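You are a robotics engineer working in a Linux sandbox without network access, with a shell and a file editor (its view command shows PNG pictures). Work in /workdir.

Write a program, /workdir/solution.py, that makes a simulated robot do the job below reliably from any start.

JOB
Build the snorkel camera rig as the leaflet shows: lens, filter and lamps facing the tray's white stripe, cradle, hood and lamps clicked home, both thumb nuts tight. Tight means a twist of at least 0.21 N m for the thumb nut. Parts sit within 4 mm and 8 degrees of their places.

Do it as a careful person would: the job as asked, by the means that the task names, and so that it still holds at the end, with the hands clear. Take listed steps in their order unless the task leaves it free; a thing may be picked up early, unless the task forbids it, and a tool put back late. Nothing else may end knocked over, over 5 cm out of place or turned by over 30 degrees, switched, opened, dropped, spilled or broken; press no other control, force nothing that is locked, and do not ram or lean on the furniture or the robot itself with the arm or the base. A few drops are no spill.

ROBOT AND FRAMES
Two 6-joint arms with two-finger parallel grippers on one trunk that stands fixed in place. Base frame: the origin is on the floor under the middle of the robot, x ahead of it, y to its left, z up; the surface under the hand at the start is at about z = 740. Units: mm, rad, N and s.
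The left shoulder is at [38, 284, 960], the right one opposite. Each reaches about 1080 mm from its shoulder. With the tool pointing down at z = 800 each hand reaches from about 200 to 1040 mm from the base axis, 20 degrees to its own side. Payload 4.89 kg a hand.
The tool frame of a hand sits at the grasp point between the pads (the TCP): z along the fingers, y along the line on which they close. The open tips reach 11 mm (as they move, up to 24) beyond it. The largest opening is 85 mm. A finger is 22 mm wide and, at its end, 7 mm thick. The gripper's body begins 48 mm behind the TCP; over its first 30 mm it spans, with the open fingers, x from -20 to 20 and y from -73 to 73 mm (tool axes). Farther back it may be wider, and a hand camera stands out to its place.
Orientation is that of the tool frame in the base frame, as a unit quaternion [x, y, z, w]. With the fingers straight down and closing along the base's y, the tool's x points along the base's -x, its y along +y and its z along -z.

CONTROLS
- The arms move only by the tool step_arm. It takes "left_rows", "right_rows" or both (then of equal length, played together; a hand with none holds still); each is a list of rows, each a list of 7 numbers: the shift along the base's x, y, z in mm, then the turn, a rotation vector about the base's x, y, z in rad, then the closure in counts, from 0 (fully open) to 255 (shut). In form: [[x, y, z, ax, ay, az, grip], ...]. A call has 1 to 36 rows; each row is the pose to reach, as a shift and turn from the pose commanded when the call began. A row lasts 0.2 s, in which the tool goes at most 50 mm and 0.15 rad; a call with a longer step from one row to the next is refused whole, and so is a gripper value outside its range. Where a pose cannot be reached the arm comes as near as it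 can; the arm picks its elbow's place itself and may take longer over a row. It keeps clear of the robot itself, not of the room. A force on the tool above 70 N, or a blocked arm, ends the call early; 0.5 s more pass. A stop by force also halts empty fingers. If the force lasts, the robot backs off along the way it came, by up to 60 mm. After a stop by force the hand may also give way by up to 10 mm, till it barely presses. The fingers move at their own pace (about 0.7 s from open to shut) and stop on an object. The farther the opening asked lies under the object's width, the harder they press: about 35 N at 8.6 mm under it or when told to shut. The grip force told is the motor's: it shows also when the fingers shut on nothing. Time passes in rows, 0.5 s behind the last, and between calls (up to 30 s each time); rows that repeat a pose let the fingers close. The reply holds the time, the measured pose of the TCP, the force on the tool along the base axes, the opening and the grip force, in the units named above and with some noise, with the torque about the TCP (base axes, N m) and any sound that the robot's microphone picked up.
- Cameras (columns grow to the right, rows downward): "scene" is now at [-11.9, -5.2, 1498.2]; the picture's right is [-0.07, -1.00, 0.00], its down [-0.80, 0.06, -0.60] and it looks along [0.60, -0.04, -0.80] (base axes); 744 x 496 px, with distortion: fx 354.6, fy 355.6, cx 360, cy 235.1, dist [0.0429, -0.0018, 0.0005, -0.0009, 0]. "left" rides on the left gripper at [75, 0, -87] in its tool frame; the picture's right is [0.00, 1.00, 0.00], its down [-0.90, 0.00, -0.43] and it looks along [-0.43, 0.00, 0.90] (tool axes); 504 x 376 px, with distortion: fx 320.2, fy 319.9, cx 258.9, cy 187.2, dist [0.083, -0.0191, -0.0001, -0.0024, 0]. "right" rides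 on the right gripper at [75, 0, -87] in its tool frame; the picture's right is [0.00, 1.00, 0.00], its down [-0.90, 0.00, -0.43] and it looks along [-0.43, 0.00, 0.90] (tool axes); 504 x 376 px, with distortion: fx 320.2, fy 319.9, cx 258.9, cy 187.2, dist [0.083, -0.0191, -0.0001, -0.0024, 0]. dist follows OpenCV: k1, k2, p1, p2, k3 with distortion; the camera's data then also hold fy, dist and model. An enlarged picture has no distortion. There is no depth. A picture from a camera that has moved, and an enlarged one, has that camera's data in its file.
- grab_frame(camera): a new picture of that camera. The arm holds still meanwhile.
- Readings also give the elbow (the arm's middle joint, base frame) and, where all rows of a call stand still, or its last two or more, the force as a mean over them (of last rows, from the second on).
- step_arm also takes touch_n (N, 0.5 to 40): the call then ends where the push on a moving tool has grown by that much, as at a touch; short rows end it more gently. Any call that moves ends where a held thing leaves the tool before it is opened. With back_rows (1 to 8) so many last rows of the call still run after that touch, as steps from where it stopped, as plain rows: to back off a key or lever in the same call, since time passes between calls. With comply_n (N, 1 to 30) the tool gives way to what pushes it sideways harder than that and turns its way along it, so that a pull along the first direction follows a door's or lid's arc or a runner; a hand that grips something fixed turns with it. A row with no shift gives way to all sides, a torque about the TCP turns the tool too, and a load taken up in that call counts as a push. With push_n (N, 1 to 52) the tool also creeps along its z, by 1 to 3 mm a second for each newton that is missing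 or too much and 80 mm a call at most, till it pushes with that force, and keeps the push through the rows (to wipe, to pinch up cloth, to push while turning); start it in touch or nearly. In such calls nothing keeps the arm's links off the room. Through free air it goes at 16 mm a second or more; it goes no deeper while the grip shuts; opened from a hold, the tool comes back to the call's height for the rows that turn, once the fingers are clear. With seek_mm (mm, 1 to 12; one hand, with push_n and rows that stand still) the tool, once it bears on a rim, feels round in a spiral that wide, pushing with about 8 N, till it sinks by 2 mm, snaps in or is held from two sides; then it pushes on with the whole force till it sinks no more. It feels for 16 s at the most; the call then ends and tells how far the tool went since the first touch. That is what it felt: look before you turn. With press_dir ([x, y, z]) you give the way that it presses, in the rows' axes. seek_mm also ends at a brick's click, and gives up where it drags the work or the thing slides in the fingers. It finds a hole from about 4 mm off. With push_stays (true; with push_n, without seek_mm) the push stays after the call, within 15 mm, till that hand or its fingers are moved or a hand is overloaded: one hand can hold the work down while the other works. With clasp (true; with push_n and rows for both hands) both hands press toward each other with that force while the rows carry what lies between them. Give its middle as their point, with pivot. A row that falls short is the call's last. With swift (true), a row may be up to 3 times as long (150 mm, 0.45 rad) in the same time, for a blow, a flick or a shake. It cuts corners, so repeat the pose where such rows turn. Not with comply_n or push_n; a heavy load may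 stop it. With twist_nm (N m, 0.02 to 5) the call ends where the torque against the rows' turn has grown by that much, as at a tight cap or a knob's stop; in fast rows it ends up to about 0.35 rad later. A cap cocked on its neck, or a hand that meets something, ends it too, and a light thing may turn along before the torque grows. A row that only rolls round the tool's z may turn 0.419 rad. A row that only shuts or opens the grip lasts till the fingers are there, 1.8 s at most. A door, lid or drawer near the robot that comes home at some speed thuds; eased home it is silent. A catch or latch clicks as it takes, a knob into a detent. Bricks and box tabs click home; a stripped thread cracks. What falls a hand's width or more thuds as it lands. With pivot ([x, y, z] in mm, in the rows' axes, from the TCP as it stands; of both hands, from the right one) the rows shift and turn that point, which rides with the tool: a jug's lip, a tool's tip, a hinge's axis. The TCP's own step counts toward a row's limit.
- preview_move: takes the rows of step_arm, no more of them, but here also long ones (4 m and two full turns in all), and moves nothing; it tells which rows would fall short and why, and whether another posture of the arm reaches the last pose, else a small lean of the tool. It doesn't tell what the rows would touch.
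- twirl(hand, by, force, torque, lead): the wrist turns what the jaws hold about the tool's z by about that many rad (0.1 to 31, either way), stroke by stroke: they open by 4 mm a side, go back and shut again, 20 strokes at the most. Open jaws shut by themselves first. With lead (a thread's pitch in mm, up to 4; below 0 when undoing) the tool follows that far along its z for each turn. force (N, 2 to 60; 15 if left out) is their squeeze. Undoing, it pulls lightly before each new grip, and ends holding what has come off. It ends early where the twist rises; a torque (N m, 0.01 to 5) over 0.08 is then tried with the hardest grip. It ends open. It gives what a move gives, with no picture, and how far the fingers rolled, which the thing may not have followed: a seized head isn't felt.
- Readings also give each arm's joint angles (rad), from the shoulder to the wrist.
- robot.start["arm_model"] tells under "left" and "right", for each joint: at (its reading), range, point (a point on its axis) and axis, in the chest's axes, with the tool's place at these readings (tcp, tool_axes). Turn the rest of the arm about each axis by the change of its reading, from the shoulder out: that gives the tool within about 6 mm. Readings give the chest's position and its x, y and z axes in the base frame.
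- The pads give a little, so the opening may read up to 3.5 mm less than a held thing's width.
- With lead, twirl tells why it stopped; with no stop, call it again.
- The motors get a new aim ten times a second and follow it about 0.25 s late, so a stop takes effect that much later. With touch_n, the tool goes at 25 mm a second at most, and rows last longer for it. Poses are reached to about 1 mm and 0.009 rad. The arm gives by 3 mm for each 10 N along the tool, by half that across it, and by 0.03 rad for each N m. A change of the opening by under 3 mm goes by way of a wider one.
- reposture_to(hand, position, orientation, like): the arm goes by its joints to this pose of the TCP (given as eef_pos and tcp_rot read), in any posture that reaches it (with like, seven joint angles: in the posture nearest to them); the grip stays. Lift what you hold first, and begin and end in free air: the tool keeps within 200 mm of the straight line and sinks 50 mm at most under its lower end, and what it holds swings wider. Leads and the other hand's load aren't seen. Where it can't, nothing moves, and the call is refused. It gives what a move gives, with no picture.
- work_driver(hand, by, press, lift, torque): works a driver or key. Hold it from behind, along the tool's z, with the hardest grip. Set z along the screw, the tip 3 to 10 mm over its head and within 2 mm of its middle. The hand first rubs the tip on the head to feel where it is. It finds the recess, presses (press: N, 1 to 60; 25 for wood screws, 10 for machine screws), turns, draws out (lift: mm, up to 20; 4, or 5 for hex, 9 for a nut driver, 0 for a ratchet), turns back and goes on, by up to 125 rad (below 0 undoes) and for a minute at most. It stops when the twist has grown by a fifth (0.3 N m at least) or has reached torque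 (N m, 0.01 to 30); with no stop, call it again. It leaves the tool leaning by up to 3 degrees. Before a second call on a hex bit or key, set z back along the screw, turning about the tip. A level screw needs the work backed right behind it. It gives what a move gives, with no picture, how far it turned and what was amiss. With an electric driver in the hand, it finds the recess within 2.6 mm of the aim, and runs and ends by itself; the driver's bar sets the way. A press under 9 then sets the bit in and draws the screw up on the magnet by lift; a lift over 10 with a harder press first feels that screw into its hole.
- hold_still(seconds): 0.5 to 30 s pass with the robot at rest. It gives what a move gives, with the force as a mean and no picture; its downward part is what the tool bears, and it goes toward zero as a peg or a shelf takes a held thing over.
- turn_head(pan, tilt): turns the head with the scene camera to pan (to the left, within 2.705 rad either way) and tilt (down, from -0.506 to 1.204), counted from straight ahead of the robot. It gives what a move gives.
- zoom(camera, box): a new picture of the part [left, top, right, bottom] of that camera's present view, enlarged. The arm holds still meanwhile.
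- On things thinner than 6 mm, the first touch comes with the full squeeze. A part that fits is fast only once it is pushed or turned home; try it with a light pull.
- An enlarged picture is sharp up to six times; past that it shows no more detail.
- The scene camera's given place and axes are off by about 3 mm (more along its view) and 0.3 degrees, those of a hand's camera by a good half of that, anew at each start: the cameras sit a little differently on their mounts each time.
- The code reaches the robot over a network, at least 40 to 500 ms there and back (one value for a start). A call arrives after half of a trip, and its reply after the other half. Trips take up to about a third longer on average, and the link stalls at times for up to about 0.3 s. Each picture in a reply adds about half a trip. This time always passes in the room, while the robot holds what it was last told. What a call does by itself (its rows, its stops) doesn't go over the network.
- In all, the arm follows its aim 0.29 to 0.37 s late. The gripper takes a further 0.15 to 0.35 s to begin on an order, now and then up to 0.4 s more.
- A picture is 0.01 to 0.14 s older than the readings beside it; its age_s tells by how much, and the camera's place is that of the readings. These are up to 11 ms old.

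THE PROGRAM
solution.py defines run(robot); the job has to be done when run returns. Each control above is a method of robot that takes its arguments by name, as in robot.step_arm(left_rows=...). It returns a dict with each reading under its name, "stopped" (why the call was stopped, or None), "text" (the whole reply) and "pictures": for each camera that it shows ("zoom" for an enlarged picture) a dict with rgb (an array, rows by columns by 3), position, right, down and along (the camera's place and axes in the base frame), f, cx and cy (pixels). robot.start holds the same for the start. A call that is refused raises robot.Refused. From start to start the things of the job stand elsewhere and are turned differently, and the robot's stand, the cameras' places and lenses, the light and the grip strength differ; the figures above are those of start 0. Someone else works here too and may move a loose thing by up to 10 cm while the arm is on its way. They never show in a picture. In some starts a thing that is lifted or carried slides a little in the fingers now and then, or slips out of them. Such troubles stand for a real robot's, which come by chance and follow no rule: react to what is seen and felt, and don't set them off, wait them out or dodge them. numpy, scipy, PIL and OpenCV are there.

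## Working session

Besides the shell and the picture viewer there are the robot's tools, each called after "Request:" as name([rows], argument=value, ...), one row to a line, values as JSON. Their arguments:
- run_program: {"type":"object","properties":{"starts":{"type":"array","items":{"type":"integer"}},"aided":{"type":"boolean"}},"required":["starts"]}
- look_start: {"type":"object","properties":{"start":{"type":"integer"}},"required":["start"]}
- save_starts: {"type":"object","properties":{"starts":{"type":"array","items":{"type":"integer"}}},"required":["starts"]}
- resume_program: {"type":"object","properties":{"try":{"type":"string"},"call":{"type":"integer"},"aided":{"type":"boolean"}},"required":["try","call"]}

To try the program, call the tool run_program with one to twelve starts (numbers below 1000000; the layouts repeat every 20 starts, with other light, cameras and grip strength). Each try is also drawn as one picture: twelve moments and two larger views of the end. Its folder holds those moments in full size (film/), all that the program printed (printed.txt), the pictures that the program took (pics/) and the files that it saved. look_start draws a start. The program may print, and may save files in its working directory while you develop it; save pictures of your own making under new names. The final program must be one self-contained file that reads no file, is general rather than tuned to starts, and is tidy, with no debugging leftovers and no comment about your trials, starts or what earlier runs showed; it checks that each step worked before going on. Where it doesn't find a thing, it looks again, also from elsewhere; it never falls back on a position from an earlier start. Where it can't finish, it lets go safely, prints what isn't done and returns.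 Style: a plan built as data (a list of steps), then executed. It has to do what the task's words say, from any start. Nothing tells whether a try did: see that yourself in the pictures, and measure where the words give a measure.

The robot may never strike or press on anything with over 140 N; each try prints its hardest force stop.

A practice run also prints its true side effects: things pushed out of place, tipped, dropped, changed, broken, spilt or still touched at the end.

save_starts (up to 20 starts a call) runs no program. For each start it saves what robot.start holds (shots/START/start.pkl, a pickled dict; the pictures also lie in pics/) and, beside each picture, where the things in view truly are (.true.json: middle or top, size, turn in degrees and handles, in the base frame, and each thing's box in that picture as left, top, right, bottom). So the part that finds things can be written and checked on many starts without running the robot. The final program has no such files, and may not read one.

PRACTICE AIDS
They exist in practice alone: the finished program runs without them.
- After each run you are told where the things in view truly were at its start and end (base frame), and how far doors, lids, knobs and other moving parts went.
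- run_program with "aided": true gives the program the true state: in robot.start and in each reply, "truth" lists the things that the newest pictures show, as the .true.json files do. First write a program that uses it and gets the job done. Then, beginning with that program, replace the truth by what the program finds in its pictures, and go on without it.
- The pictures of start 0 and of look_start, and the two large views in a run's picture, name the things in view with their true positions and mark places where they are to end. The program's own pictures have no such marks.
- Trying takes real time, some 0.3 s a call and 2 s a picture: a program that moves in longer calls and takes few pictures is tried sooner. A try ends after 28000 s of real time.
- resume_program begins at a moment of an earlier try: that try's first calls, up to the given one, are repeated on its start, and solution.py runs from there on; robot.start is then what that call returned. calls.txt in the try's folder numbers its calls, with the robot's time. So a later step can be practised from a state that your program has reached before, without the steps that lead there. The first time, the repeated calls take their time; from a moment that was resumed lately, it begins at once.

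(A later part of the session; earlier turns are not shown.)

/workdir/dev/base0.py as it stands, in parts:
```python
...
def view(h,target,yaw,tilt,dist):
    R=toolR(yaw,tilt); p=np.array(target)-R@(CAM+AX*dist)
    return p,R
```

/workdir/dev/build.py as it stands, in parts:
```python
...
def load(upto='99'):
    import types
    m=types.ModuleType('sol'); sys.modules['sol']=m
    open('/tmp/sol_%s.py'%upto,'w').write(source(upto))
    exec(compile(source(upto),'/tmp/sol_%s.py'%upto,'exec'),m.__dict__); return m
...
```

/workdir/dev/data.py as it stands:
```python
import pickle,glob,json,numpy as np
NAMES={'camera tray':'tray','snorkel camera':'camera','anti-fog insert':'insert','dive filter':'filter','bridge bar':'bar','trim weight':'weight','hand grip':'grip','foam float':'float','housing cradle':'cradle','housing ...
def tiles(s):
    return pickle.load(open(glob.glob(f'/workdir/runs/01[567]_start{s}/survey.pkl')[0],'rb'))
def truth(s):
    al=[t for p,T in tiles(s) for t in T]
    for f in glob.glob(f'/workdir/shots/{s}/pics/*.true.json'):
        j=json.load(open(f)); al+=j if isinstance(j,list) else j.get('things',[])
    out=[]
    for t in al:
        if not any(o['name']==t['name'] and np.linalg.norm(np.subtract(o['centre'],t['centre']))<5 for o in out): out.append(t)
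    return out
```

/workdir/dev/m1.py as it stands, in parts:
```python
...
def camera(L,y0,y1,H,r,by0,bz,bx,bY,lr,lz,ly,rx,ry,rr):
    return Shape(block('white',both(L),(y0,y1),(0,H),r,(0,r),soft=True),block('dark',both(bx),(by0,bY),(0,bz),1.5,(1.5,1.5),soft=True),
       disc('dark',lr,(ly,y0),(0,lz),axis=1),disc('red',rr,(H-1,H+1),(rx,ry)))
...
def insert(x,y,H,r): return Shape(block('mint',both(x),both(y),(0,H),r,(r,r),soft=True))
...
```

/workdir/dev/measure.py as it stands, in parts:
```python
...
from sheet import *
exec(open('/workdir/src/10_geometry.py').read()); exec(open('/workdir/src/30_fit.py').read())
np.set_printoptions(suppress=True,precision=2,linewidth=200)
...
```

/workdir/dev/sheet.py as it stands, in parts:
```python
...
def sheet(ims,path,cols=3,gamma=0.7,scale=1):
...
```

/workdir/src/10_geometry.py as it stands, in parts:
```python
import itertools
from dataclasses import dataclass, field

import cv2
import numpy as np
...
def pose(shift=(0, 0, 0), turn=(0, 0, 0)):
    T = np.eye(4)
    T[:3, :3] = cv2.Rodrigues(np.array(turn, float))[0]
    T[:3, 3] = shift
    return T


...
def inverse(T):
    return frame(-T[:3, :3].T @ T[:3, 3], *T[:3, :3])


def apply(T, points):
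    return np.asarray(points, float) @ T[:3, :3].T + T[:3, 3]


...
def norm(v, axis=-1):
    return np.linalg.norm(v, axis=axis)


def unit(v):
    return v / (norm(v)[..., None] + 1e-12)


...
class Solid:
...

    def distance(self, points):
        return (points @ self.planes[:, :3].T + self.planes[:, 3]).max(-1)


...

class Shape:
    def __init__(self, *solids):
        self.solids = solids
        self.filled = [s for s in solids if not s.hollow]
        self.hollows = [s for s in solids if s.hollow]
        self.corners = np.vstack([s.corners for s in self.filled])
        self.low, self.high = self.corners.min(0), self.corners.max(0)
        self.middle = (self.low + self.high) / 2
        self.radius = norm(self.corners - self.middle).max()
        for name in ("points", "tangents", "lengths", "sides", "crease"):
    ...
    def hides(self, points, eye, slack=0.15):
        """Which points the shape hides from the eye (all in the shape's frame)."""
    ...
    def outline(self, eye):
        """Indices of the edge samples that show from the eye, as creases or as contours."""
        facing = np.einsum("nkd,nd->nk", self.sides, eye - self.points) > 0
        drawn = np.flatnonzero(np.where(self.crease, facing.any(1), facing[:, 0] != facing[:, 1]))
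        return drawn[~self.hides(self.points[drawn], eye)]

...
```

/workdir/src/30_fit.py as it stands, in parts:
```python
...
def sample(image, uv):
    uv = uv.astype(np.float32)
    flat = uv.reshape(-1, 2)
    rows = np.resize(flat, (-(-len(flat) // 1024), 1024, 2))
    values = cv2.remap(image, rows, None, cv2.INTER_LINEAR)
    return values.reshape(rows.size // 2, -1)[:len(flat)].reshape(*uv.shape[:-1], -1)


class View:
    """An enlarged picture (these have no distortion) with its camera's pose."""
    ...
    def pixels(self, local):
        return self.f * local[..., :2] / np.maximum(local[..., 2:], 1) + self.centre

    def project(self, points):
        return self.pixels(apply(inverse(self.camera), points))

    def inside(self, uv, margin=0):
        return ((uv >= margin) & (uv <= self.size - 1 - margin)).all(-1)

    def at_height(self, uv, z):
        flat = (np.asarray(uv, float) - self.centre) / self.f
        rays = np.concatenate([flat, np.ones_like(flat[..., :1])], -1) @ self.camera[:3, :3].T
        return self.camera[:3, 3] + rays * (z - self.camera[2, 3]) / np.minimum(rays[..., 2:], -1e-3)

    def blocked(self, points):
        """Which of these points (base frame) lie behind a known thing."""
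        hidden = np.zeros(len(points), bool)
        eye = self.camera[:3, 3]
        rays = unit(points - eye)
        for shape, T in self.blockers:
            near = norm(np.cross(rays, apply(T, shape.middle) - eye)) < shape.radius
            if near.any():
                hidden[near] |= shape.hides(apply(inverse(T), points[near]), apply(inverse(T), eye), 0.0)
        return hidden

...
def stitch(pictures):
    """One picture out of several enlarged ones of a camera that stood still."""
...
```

View /workdir/pics/a.png

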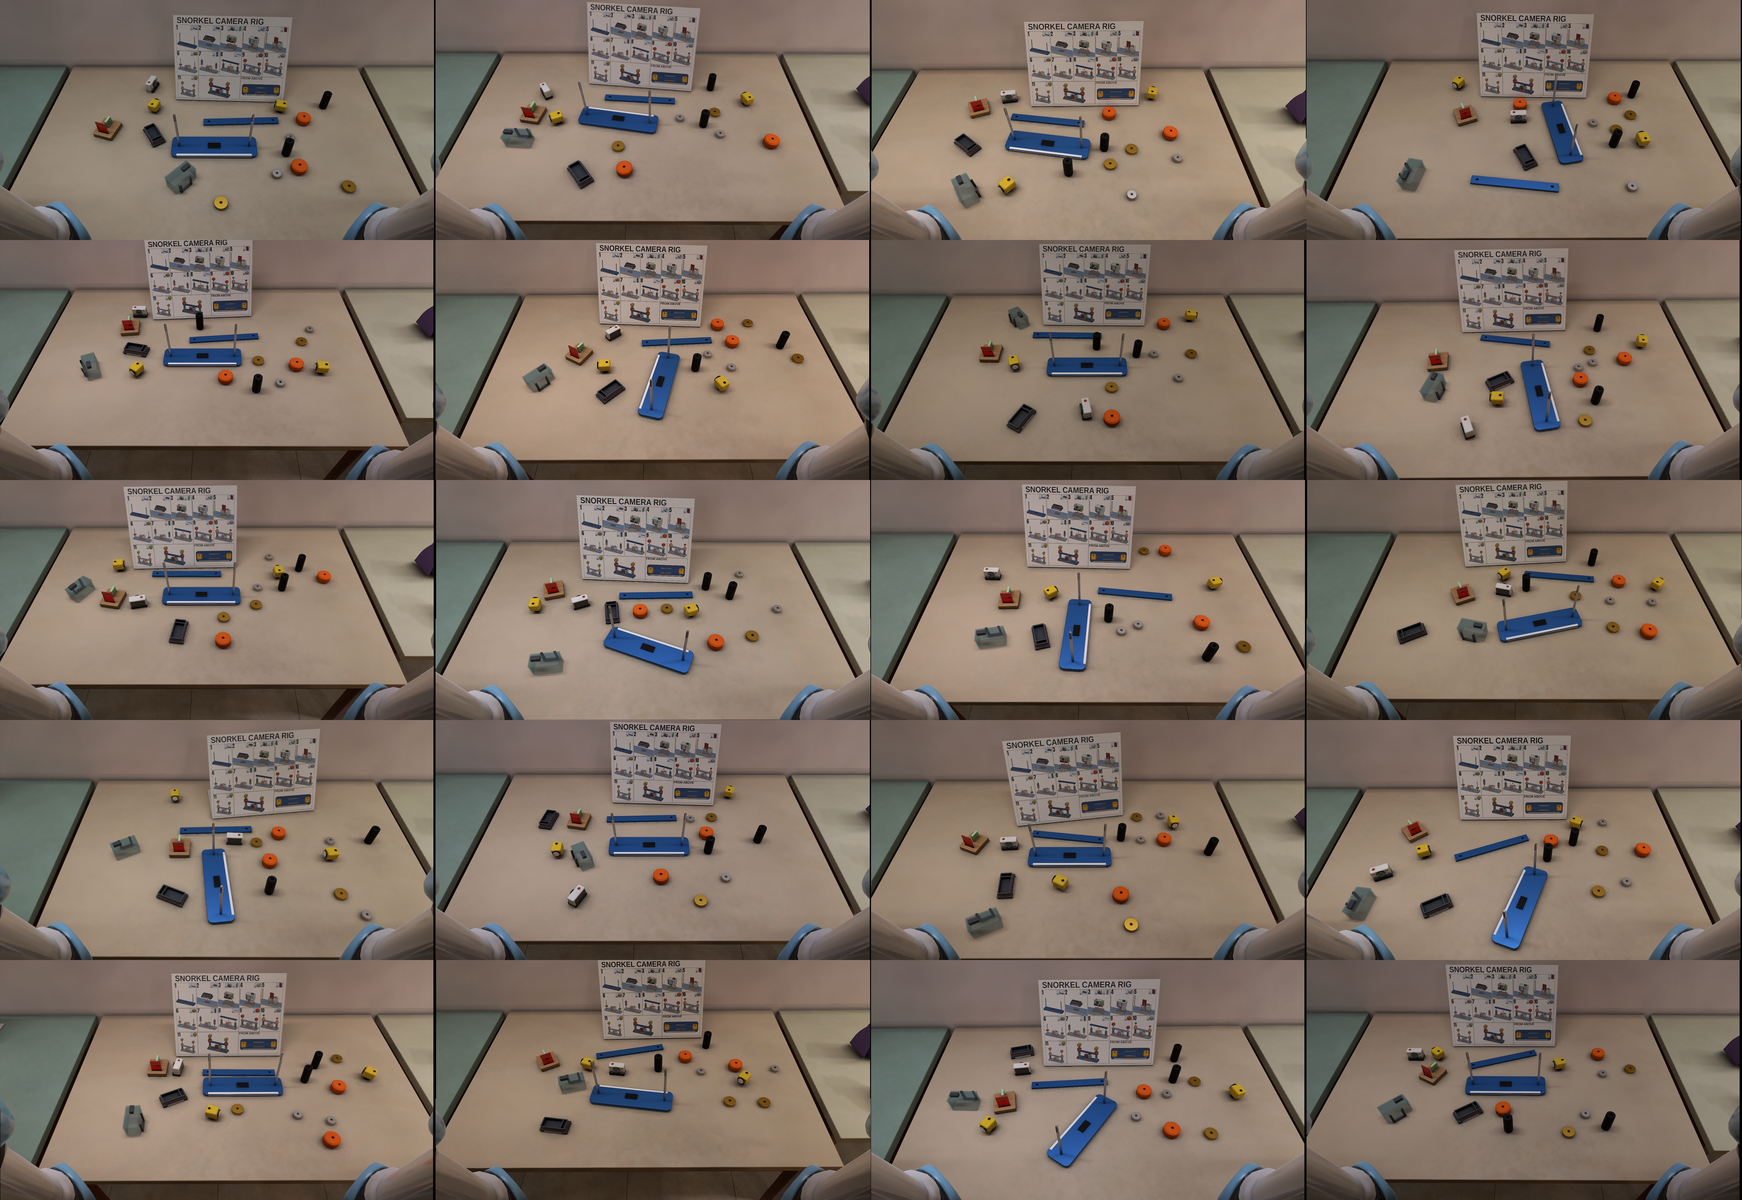

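```bash
cd /workdir && python3 - <<'EOF'
s=open('src/10_geometry.py').read()
s=s.replace("import itertools\nfrom dataclasses import dataclass, field\n","import itertools\nfrom dataclasses import dataclass, field\nfrom functools import cached_property, lru_cache\n")
s=s.replace('''    def distance(self, points):
        return (points @''','''    def scatter(self, count):
        """Evenly spread points on the surface, with their normals and the area that each stands for."""
        a, b, c = self.corners[self.facets].transpose(1, 0, 2)
        areas = np.cumsum(norm(np.cross(b - a, c - a)) / 2)
        k = np.arange(count) + 0.5
        facet = np.searchsorted(areas, k / count * areas[-1])
        out, across = np.sqrt(k * 0.7548777 % 1)[:, None], (k * 0.5698403 % 1)[:, None]
        points = a[facet] + out * ((b - a)[facet] + across * (c - b)[facet])
        return points, self.normals[facet] * (-1 if self.hollow else 1), np.full(count, areas[-1] / count)

    def distance(self, points):
        return (points @''')
s=s.replace('''class Shape:
''','''DIRECTIONS = unit(np.array([d for d in itertools.product(range(-2, 3), repeat=3) if np.abs(d).max() == 2], float))


class Shape:
''')
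s=s.replace('''    def distance(self, points):
        return np.min(''','''    @cached_property
    def skin(self):
        """Points on the surface in mixed order, their paints, and the area that each shows towards DIRECTIONS."""
        counts = [int(np.clip(12 * np.sqrt(s.scatter(1)[2][0]), 200, 1500)) for s in self.solids]
        points, normals, areas = map(np.concatenate, zip(*[s.scatter(n) for s, n in zip(self.solids, counts)]))
        paints = np.repeat([s.paint for s in self.solids], counts)
        real = self.holds(points - 0.05 * normals) & ~self.holds(points + 0.05 * normals)
        order = np.random.default_rng(0).permutation(np.flatnonzero(real))
        points, paints = points[order], paints[order]
        shown = np.maximum(DIRECTIONS @ normals[order].T, 0) * areas[order]
        for direction, area in zip(DIRECTIONS, shown):
            area[area > 0] *= ~self.hides(points[area > 0], self.middle + 2000 * direction)
        return points, paints, shown.astype(np.float32)

    def holds(self, points):
        return (self.distance(points) < 0) & np.all([s.distance(points) > 0 for s in self.hollows], 0)

    def distance(self, points):
        return np.min(''')
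open('src/10_geometry.py','w').write(s)
EOF
cat >> dev/data.py <<'EOF'
def poses(m,s):
    out=[]
    for t in truth(s):
        k=NAMES[t['name']]; sh=m.SHAPES[k]
        R=m.pose(turn=[0,0,np.radians(t['yaw'])])
        T=m.pose(t['centre'])@R@m.pose(-sh.middle)
        T[2,3]=746 if k in('insert','filter') else 740
        out.append((k,T))
    f=[T for k,T in out if k=='filter'][0]
    out.append(('stand',f@m.pose([0,23,-6])))
    return out
def draw(m,v,items,scale=1,img=None):
    import cv2
    im=cv2.resize((255*(v.rgb/255)**.75).astype(np.uint8),None,fx=scale,fy=scale,interpolation=cv2.INTER_CUBIC) if img is None else img
    for sh,T,*c in items:
        idx=sh.outline(m.apply(m.inverse(T),v.camera[:3,3]))
        uv=((v.project(m.apply(T,sh.points[idx]))+.5)*scale-.5).round().astype(int)
        ok=(uv>=0).all(1)&(uv<im.shape[1::-1]).all(1)
        im[uv[ok,1],uv[ok,0]]=c[0] if c else (255,0,255)
    return im
EOF
cat > dev/p1.py <<'EOF'
import sys,time; sys.path.insert(0,'dev')
from data import *; from sheet import *; import build,cv2
m=build.load('30')
t=time.time()
for k,sh in m.SHAPES.items(): t0=time.time(); print(k,len(sh.skin[0]),round(time.time()-t0,2),end='; ')
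out={}; S={}
for s in range(20):
    v=m.View(m.stitch([p for p,_ in tiles(s)])); P=poses(m,s)
    def sight(x):
        C=m.inverse(v.told@m.pose(x[:3],x[3:]))
        return [(v,m.SHAPES[k],C@T) for k,T in P]
    x,found=m.fit(sight,[3,3,3,.005,.005,.005],spreads=(6,4,2.5,1.5,1,.7))
    print(s,x[:3].round(1),(x[3:]*1e3).round(1),round(found,2)); out[s]=x
    v.camera=v.told@m.pose(x[:3],x[3:])
    lg=np.log(v.rgb+12); g=np.mgrid[400:800:10,-500:500:10].reshape(2,-1).T
    tb=m.sample(lg,v.project(np.c_[g,np.full(len(g),740)])); med=np.median(tb,0)
    S.setdefault('table',[]).append(tb-med)
    for k,T in P:
        pts,pa,shown=m.SHAPES[k].skin
        d=np.argmax(m.DIRECTIONS@m.unit(m.apply(m.inverse(T),v.camera[:3,3])))
        v.blockers=[(m.SHAPES[a],B) for a,B in P if B is not T]
        w=shown[d]*~v.blocked(m.apply(T,pts)); i=np.random.choice(len(w),400,p=w/w.sum())
        c=m.sample(lg,v.project(m.apply(T,pts[i])))-med
        for p in set(pa[i]): S.setdefault(k+'/'+p,[]).append(c[pa[i]==p])
    if s==11: Image.fromarray(draw(m,v,[(m.SHAPES[k],T) for k,T in P],2)[450:1200,500:2500]).save('pics/a.png')
pickle.dump(out,open('dev/scene_mounts.pkl','wb'))
for k in sorted(S,key=lambda k:k.split('/')[-1]):
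    c=np.vstack(S[k]); f=np.c_[c.mean(1),c[:,0]-c[:,1],c[:,2]-c[:,1]]
    print('%-14s'%k,len(f),*[np.percentile(f[:,i],[10,50,90]).round(2) for i in range(3)])
EOF
export OMP_NUM_THREADS=1 OPENBLAS_NUM_THREADS=1; time python3 dev/p1.py
```

```text
tray 3621 0.69; cradle 2667 0.33; camera 1844 0.45; insert 695 0.07; hood 2992 0.5; filter 857 0.03; stand 1500 0.06; weight 936 0.13; grip 1555 0.22; bar 1829 0.16; float 1376 0.19; nut 793 0.11; lamp 1609 0.49; 0 [0.9 4.1 2.7] [ 0.7 -2.7 -3. ] 0.69
1 [-3.3 -3.   1.9] [-6.7  1.5 -2.2] 0.7
2 [-0.   1.8 -4.1] [4.6 5.3 6.6] 0.71
3 [ 0.5 -0.6 -2.4] [-0.2  5.5  3. ] 0.69
4 [0.1 2.3 1. ] [ 5.9 -7.5 -0.2] 0.71
5 [ 0.5  3.2 -7.9] [ 1.2 -1.8  2.6] 0.71
6 [-2.8  0.9 -1.5] [ 1.4 -5.1  1.7] 0.69
7 [ 0.5  3.9 -2.2] [ 0.3 -2.5  5.8] 0.67
8 [-1.5  2.1 -0.5] [-0.6 -1.2  0.7] 0.68
9 [-0.5 -0.7  2.7] [1.8 4.9 1.6] 0.72
10 [ 3.7 -2.2  5.4] [-1.8 -2.4 -2.4] 0.74
11 [ 0.8  0.9 -4.6] [-3.6 -1.5 -1.3] 0.7
12 [ 1.7 -2.4 -5.4] [-3.  -2.1 -4.9] 0.71
13 [ 0.7  1.4 -1.2] [2.7 2.  0.3] 0.72
14 [2.  1.3 1.1] [ 0.6 -0.1  0.9] 0.7
15 [-0.4 -0.9  1.4] [1.3 4.6 3.8] 0.72
16 [-1.3  1.5 -5.4] [ 1.9 -4.5  2.9] 0.69
17 [-1.6 -1.5 -2.8] [ 5.1 -2.1  3.3] 0.73
18 [-1.   0.3  9.7] [-1.8 -4.   5.8] 0.73
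19 [ 0.6  1.7 -1.8] [ 0.6  3.4 -4.7] 0.71
tray/blue      6482 [-0.81 -0.66 -0.43] [-0.72 -0.7  -0.26] [0.35 0.63 0.65]
bar/blue       8000 [-1.2  -0.74 -0.55] [-0.72 -0.68 -0.31] [0.38 0.61 0.63]
weight/brass   16000 [-1.09 -0.74 -0.38] [0.12 0.19 0.25] [-0.91 -0.77 -0.44]
tray/dark      293 [-1.67 -1.58 -1.38] [-0.4  -0.08 -0.04] [0.15 0.2  0.58]
camera/dark    3171 [-1.86 -1.32 -0.8 ] [-0.12 -0.    0.04] [-0.04  0.01  0.13]
grip/dark      16000 [-2.18 -1.98 -1.45] [-0.09 -0.01  0.06] [-0.03  0.06  0.15]
cradle/dark    7757 [-1.97 -1.04 -0.71] [-0.14 -0.11  0.09] [0.03 0.21 0.25]
hood/dark      1234 [-1.37 -0.77 -0.44] [-0.14 -0.11 -0.  ] [0.03 0.1  0.23]
lamp/dark      1190 [-2.28 -1.38 -0.24] [-0.01  0.08  0.21] [-0.82 -0.08  0.07]
hood/glass     6766 [-0.61 -0.39 -0.26] [-0.23 -0.13 -0.09] [0.03 0.08 0.12]
insert/mint    8000 [-0.87 -0.03  0.15] [-0.34 -0.23 -0.01] [-0.27 -0.1  -0.07]
float/orange   16000 [-1.37 -0.65 -0.52] [0.63 0.72 0.84] [-1.03 -0.83 -0.45]
camera/red     179 [-0.72 -0.49  0.06] [0.09 0.46 0.82] [0.07 0.11 0.13]
filter/red     8000 [-1.62 -1.25 -0.89] [0.66 0.96 1.73] [-0.2  -0.09 -0.02]
tray/steel     658 [-1.02 -0.46 -0.29] [-0.49 -0.03  0.03] [0.   0.1  0.56]
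nut/steel      16000 [-0.69 -0.25 -0.07] [-0.04 -0.01  0.05] [-0.04  0.08  0.12]
table          80000 [-0.65 -0.    0.07] [-0.09 -0.    0.01] [-0.02  0.    0.11]
tray/white     567 [0.08 0.37 0.41] [-0.17 -0.1  -0.09] [0.14 0.15 0.27]
camera/white   4650 [-0.65  0.2   0.31] [-0.09 -0.07  0.02] [-0.01  0.11  0.13]
cradle/white   243 [-0.82 -0.53 -0.35] [-0.07 -0.04  0.01] [-0.01  0.07  0.12]
stand/wood     8000 [-1.15 -0.35 -0.21] [0.12 0.16 0.23] [-0.31 -0.19 -0.13]
lamp/yellow    7210 [-0.9  -0.39 -0.21] [0.06 0.09 0.18] [-1.22 -1.05 -0.58]
real	0m32.592s
user	0m28.903s
sys	0m2.071s
```

View /workdir/pics/a.png

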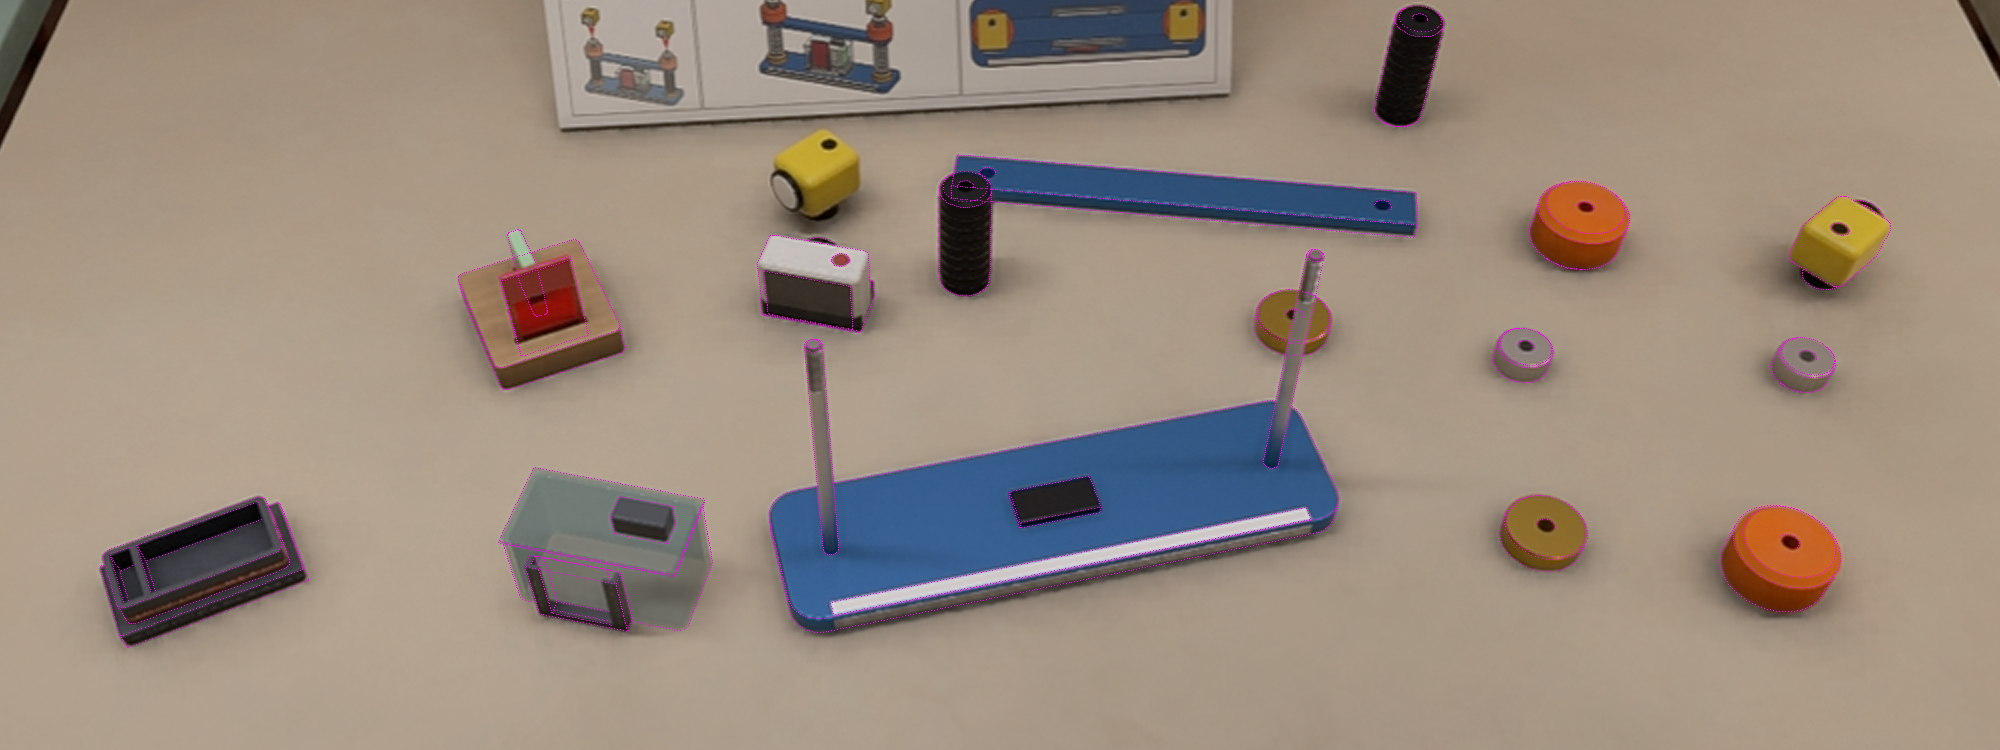

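```bash
cd /workdir && cat > src/31_paint.py <<'EOF'
# ----------------------------------------------------------------------------
# Finding shapes by their colours
# ----------------------------------------------------------------------------

# How each paint looks, against the table's colour: means and spreads of (brightness, redness, blueness).
PAINTS = {
    "table": [((0, 0, 0), (0.1, 0.018, 0.022)), ((-0.25, 0.01, -0.01), (0.3, 0.03, 0.04))],
    "blue": [((-0.75, -0.65, 0.6), (0.35, 0.15, 0.13)), ((0, -0.45, 0.35), (0.4, 0.2, 0.2))],
    "brass": [((-0.7, 0.19, -0.72), (0.35, 0.06, 0.2)), ((0.1, 0.1, -0.5), (0.3, 0.07, 0.25))],
    "yellow": [((-0.35, 0.09, -1.05), (0.2, 0.05, 0.2)), ((-0.7, 0.13, -0.8), (0.4, 0.07, 0.3))],
    "orange": [((-0.6, 0.72, -0.85), (0.25, 0.12, 0.2)), ((-1.1, 0.72, -0.55), (0.4, 0.18, 0.25))],
    "red": [((-1.2, 1.2, -0.1), (0.4, 0.45, 0.15)), ((-0.7, 0.65, 0), (0.4, 0.2, 0.13))],
    "dark": [((-1.8, -0.02, 0.06), (0.4, 0.08, 0.1)), ((-0.95, -0.1, 0.17), (0.3, 0.05, 0.08))],
    "glass": [((-0.38, -0.13, 0.08), (0.17, 0.04, 0.04)), ((-0.5, -0.18, 0.1), (0.3, 0.07, 0.06))],
    "mint": [((-0.05, -0.25, -0.1), (0.2, 0.07, 0.06)), ((-0.5, -0.22, -0.18), (0.35, 0.1, 0.1))],
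    "steel": [((-0.1, -0.03, 0.09), (0.3, 0.035, 0.035)), ((-0.55, 0.02, 0.02), (0.25, 0.035, 0.05))],
    "white": [((0.25, -0.08, 0.13), (0.17, 0.035, 0.045)), ((-0.4, -0.03, 0.06), (0.3, 0.04, 0.05))],
    "wood": [((-0.3, 0.16, -0.19), (0.2, 0.035, 0.05)), ((-0.9, 0.2, -0.27), (0.35, 0.05, 0.07))],
}


def grid(*axes):
    return np.stack(np.meshgrid(*axes, indexing="ij"), -1).reshape(-1, len(axes))


def planar(moves):
    """Poses for rows of (x, y, turn about z)."""
    poses = np.tile(np.eye(4), (len(moves), 1, 1))
    poses[:, :2, 3] = moves[:, :2]
    poses[:, 0, 0] = poses[:, 1, 1] = np.cos(moves[:, 2])
    poses[:, 1, 0] = np.sin(moves[:, 2])
    poses[:, 0, 1] = -poses[:, 1, 0]
    return poses


class Colours:
    """For each pixel of a view, the evidence for each paint."""

    def __init__(self, view, table_colour):
        self.view = view
        shade = np.log(cv2.GaussianBlur(view.rgb, (0, 0), 0.8) + 12) - table_colour.astype(np.float32)
        look = np.dstack([shade.mean(2), shade[..., 0] - shade[..., 1], shade[..., 2] - shade[..., 1]])
        odds = {paint: sum((1 + (((look - np.float32(mean)) / np.float32(spread)) ** 2).sum(2) / 8) ** -5.5
                           / np.float32(np.prod(spread)) for mean, spread in looks) for paint, looks in PAINTS.items()}
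        other = odds["table"] + 0.05 * sum(odds.values()) + 0.3
        self.bare = odds["table"] > 0.5 * sum(odds.values()) + 30
        self.evidence = {paint: np.log((odds[paint] + 0.1) / other).clip(-2, 2) for paint in PAINTS}
        self.evidence["paper"] = np.where(self.bare, -2, 2).astype(np.float32)
        self.open = np.ones(self.bare.shape, np.uint8)

    def cover(self, shape, T):
        """Leaves out the pixels that a known thing explains."""
        self.open[self.view.silhouette(shape, T)] = 0

    def score(self, shape, poses, count=None):
        """For each pose, the evidence summed over the shape's visible skin, and that skin's area (mm2)."""
        points, paints, shown = shape.skin
        seen_as = (inverse(self.view.camera) @ poses).astype(np.float32)
        towards = -np.einsum("nij,ni->nj", seen_as[:, :3, :3], seen_as[:, :3, 3]) - shape.middle
        areas = shown[(towards @ DIRECTIONS.T).argmax(1), :count] * len(points) / len(points[:count])
        local = points[:count].astype(np.float32) @ seen_as[:, :3, :3].transpose(0, 2, 1) + seen_as[:, None, :3, 3]
        uv = self.view.pixels(local).round()
        u, v = uv.clip(0, self.view.size - 1).astype(int).transpose(2, 0, 1)
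        areas = areas * self.view.inside(uv) * self.open[v, u]
        total = 0
        for paint in set(paints[:count]):
            k = np.flatnonzero(paints[:count] == paint)
            total = total + (areas[:, k] * self.evidence[paint][v[:, k], u[:, k]]).sum(1)
        return total, areas.sum(1)

    def climb(self, shape, T, plane, reach, turn):
        """The best pose within a reach and a turn of T, moving in the xy-plane of the frame `plane`."""
        step = np.array([1, 1, 0]) * max(reach / 4, 2) + (0, 0, min(turn / 3, 12 / shape.radius, 0.3) + 1e-9)
        shifts = np.arange(-round(reach / step[0]), round(reach / step[0]) + 1)
        turns = np.arange(-round(turn / step[2]), round(turn / step[2]) + 1)
        moves, best = grid(shifts, shifts, turns) * step, np.zeros(3)
        for count in (200, 400, 600, 1200, None):
            best = (best + moves)[self.score(shape, plane @ planar(best + moves) @ inverse(plane) @ T, count)[0].argmax()]
            step = step / 2
            near = (-2, -1, 0, 1, 2) if count == 200 else (-1, 0, 1)
            moves = grid(near, near, near if turn else (0,)) * step
        return plane @ planar(best[None])[0] @ inverse(plane) @ T

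    def spots(self, shape, height, count):
        """Places on a level plane where the shape's paints gather."""
        _, paints, shown = shape.skin
        share = {paint: shown[:, paints == paint].sum() / shown.sum() for paint in set(paints)}
        heat = sum(s * self.evidence[paint].clip(0) for paint, s in share.items()) * self.open
        distance = norm(self.view.at_height(self.view.size / 2, height) - self.view.camera[:3, 3])
        size = 0.4 * shape.radius * self.view.f / distance
        shrink = max(1, int(size / 3))
        heat = cv2.GaussianBlur(cv2.blur(heat, (shrink, shrink))[::shrink, ::shrink], (0, 0), size / shrink)
        v, u = np.nonzero((heat == cv2.dilate(heat, np.ones((7, 7)))) & (heat > 0.3 * heat.max() + 1e-3))
        return self.view.at_height(np.column_stack([u, v])[np.argsort(-heat[v, u])[:count]] * shrink, height)
EOF
python3 - <<'EOF'
s=open('src/30_fit.py').read()
s=s.replace('''    def blocked(self''','''    def silhouette(self, shape, T):
        mask = np.zeros(self.size[::-1], np.uint8)
        for solid in shape.filled:
            cv2.fillConvexPoly(mask, cv2.convexHull(self.project(apply(T, solid.corners)).clip(-2e4, 2e4).round().astype(np.int32)), 1)
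        return cv2.dilate(mask, np.ones((3, 3))) > 0

    def blocked(self''')
open('src/30_fit.py','w').write(s)
EOF
cat > dev/p2.py <<'EOF'
import sys,time; sys.path.insert(0,'dev')
from data import *; from sheet import *; import build,cv2
m=build.load('31')
ims=[]
for s in range(20):
    v=m.View(m.stitch([p for p,_ in tiles(s)]))
    lg=np.log(v.rgb+12); g=np.mgrid[450:800:10,-450:450:10].reshape(2,-1).T
    tb=m.sample(lg,v.project(np.c_[g,np.full(len(g),740)])); med=np.median(tb,0)
    t=time.time(); c=m.Colours(v,med)
    ims.append(np.dstack([c.bare*255,(c.evidence['steel']+2)*63,(c.evidence['glass']+2)*63]).astype(np.uint8)[:800])
print(time.time()-t)
sheet(ims[::2],'pics/a.png',cols=3,gamma=1,scale=0.35)
EOF
export OMP_NUM_THREADS=1 OPENBLAS_NUM_THREADS=1; time python3 dev/p2.py
```

```text
2.3363659381866455
real	1m0.030s
user	0m51.671s
sys	0m4.430s
```

View /workdir/pics/a.png

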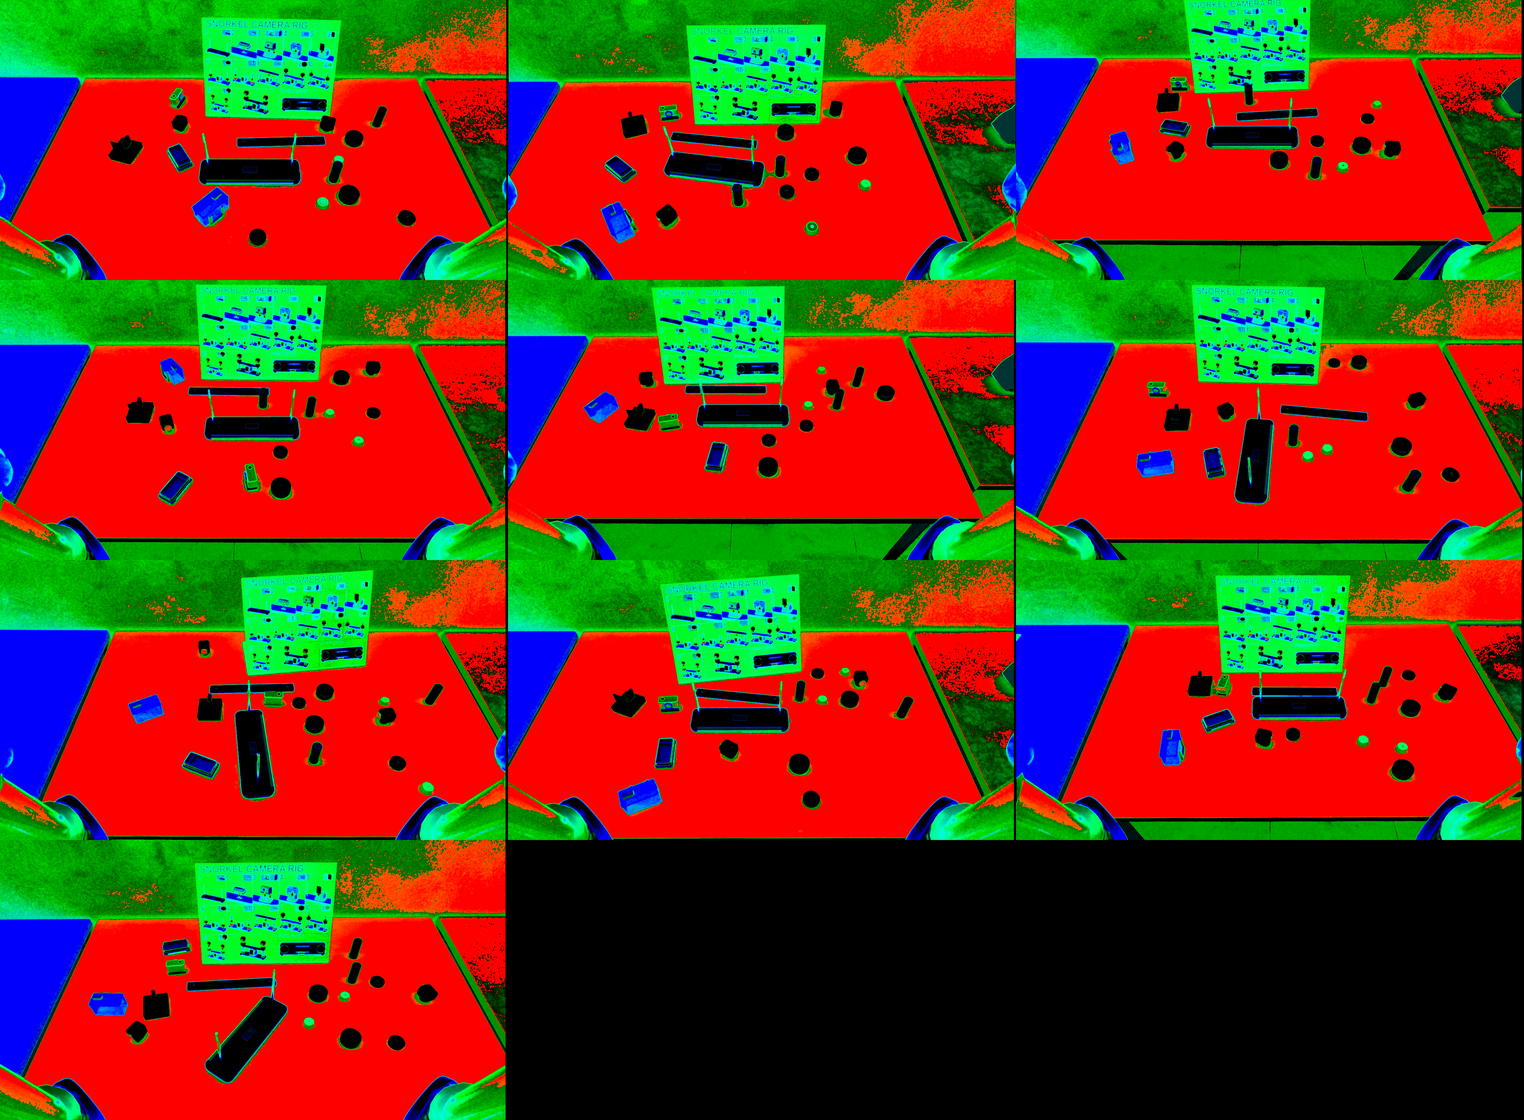

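```bash
cd /workdir && grep -l leaflet runs/*/pics/*.json shots/*/pics/*.true.json 2>/dev/null | head -5; cat > dev/p3.py <<'EOF'
import sys,time; sys.path.insert(0,'dev')
from data import *; from sheet import *; import build,cv2
from scipy.optimize import least_squares
m=build.load('31'); M=pickle.load(open('dev/scene_mounts.pkl','rb'))
obs=[]
for s in (0,1,2,3,5,6,7,8,9,12,14,15,16,18,19):
    v=m.View(m.stitch([p for p,_ in tiles(s)]),m.pose(M[s][:3],M[s][3:]))
    lg=np.log(v.rgb+12); g=np.mgrid[450:800:10,-450:450:10].reshape(2,-1).T
    med=np.median(m.sample(lg,v.project(np.c_[g,np.full(len(g),740)])),0); c=m.Colours(v,med)
    k=cv2.morphologyEx((c.evidence['steel']>1.0).astype(np.uint8),cv2.MORPH_OPEN,np.ones((3,3)))
    k[450:]=0;k[:,:350]=0;k[:,1150:]=0
    n,l,st,_=cv2.connectedComponentsWithStats(k); L=np.argwhere(l==1+st[1:,4].argmax())[:,::-1]
    cs=np.array([L[(L@d).argmax()] for d in ((-1,-1),(1,-1),(1,1),(-1,1))],float)
    def f(x):
        T=m.pose([x[0],x[1],740],[0,0,x[2]])@m.pose([0,0,x[6]],[-x[5],0,0])
        return np.r_[(v.project(m.apply(T,[(-x[3]/2,0,x[4]),(x[3]/2,0,x[4]),(x[3]/2,0,0),(-x[3]/2,0,0)]))-cs).ravel(),(x[6]-4)*3]
    r=least_squares(f,[850,0,-1.57,420,297,.5,3],loss='soft_l1'); print(s,r.x.round(2),np.abs(r.fun).max().round(1))
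    n,l,st,_=cv2.connectedComponentsWithStats(cv2.erode(c.bare.astype(np.uint8),np.ones((5,5)))); L=np.argwhere(l==1+st[1:,4].argmax())[:,::-1]
    P=v.at_height(cv2.convexHull(L.astype(np.int32))[:,0],740); print('    table',P.min(0).round()[:2],P.max(0).round()[:2])
EOF
export OMP_NUM_THREADS=1 OPENBLAS_NUM_THREADS=1; python3 dev/p3.py
```

```text
0 [1024.79  -32.64   -1.57 1061.09    8.62  -61.91    4.  ] 1.3
    table [ 211. -616.] [1021.  635.]
1 [ 8.5106e+02 -1.4500e+00 -1.8800e+00  4.2281e+02  2.9743e+02 -1.9000e-01
  4.2400e+00] 227.9
    table [ 299. -567.] [1120.  688.]
2 [1025.57  -11.19   -1.57 1003.05   -7.4    -2.      4.  ] 1.0
    table [ 211. -516.] [1021.  736.]
3 [ 9.8617e+02  1.1426e+02 -1.7400e+00  7.7222e+02  1.9776e+02  6.7000e-01
  4.0000e+00] 143.5
    table [ 261. -665.] [1071.  585.]
5 [1124.94  -40.43   -1.57 1121.02   -8.42   -2.22    4.  ] 0.5
    table [ 311. -666.] [1121.  585.]
6 [1124.14  -28.49   -1.57 1117.35   -9.79  -14.79    4.  ] 0.5
    table [ 311. -616.] [1121.  636.]
7 [ 8.5099e+02 -2.3000e-01 -1.8300e+00  4.2309e+02  2.9801e+02 -4.0000e-01
  4.3200e+00] 238.0
    table [ 261. -616.] [1071.  637.]
8 [ 1.06902e+03 -8.71300e+01 -1.38000e+00  9.15710e+02  2.22780e+02
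  6.60000e-01  4.00000e+00] 163.1
    table [ 309. -566.] [1170.  687.]
9 [ 8.5103e+02 -4.1000e-01 -1.8300e+00  4.2320e+02  2.9795e+02 -4.0000e-01
  4.3000e+00] 206.8
    table [ 261. -616.] [1070.  636.]
12 [ 8.5103e+02  2.1000e-01 -1.3200e+00  4.2315e+02  2.9804e+02 -3.8000e-01
  4.3300e+00] 264.4
    table [ 261. -715.] [1069.  536.]
14 [ 8.4926e+02 -3.0000e-02 -1.6000e+00  4.2304e+02  2.9797e+02 -4.9000e-01
  4.0900e+00] 240.0
    table [ 261. -566.] [1070.  688.]
15 [ 8.5104e+02 -1.4700e+00 -1.8600e+00  4.2280e+02  2.9740e+02 -2.6000e-01
  4.2400e+00] 256.5
    table [ 211. -566.] [1021.  687.]
16 [1125.06  -32.49  -20.43 1123.03   -7.7  -994.77    4.  ] 1.0
    table [ 310. -715.] [1121.  537.]
18 [1025.1   -30.03   -1.57 1049.48    8.59    1.11    4.  ] 0.2
    table [ 211. -668.] [1021.  586.]
19 [ 8.5107e+02 -1.7000e-01 -1.8100e+00  4.2317e+02  2.9809e+02 -3.4000e-01
  4.3400e+00] 229.7
    table [ 307. -566.] [1122.  686.]
```

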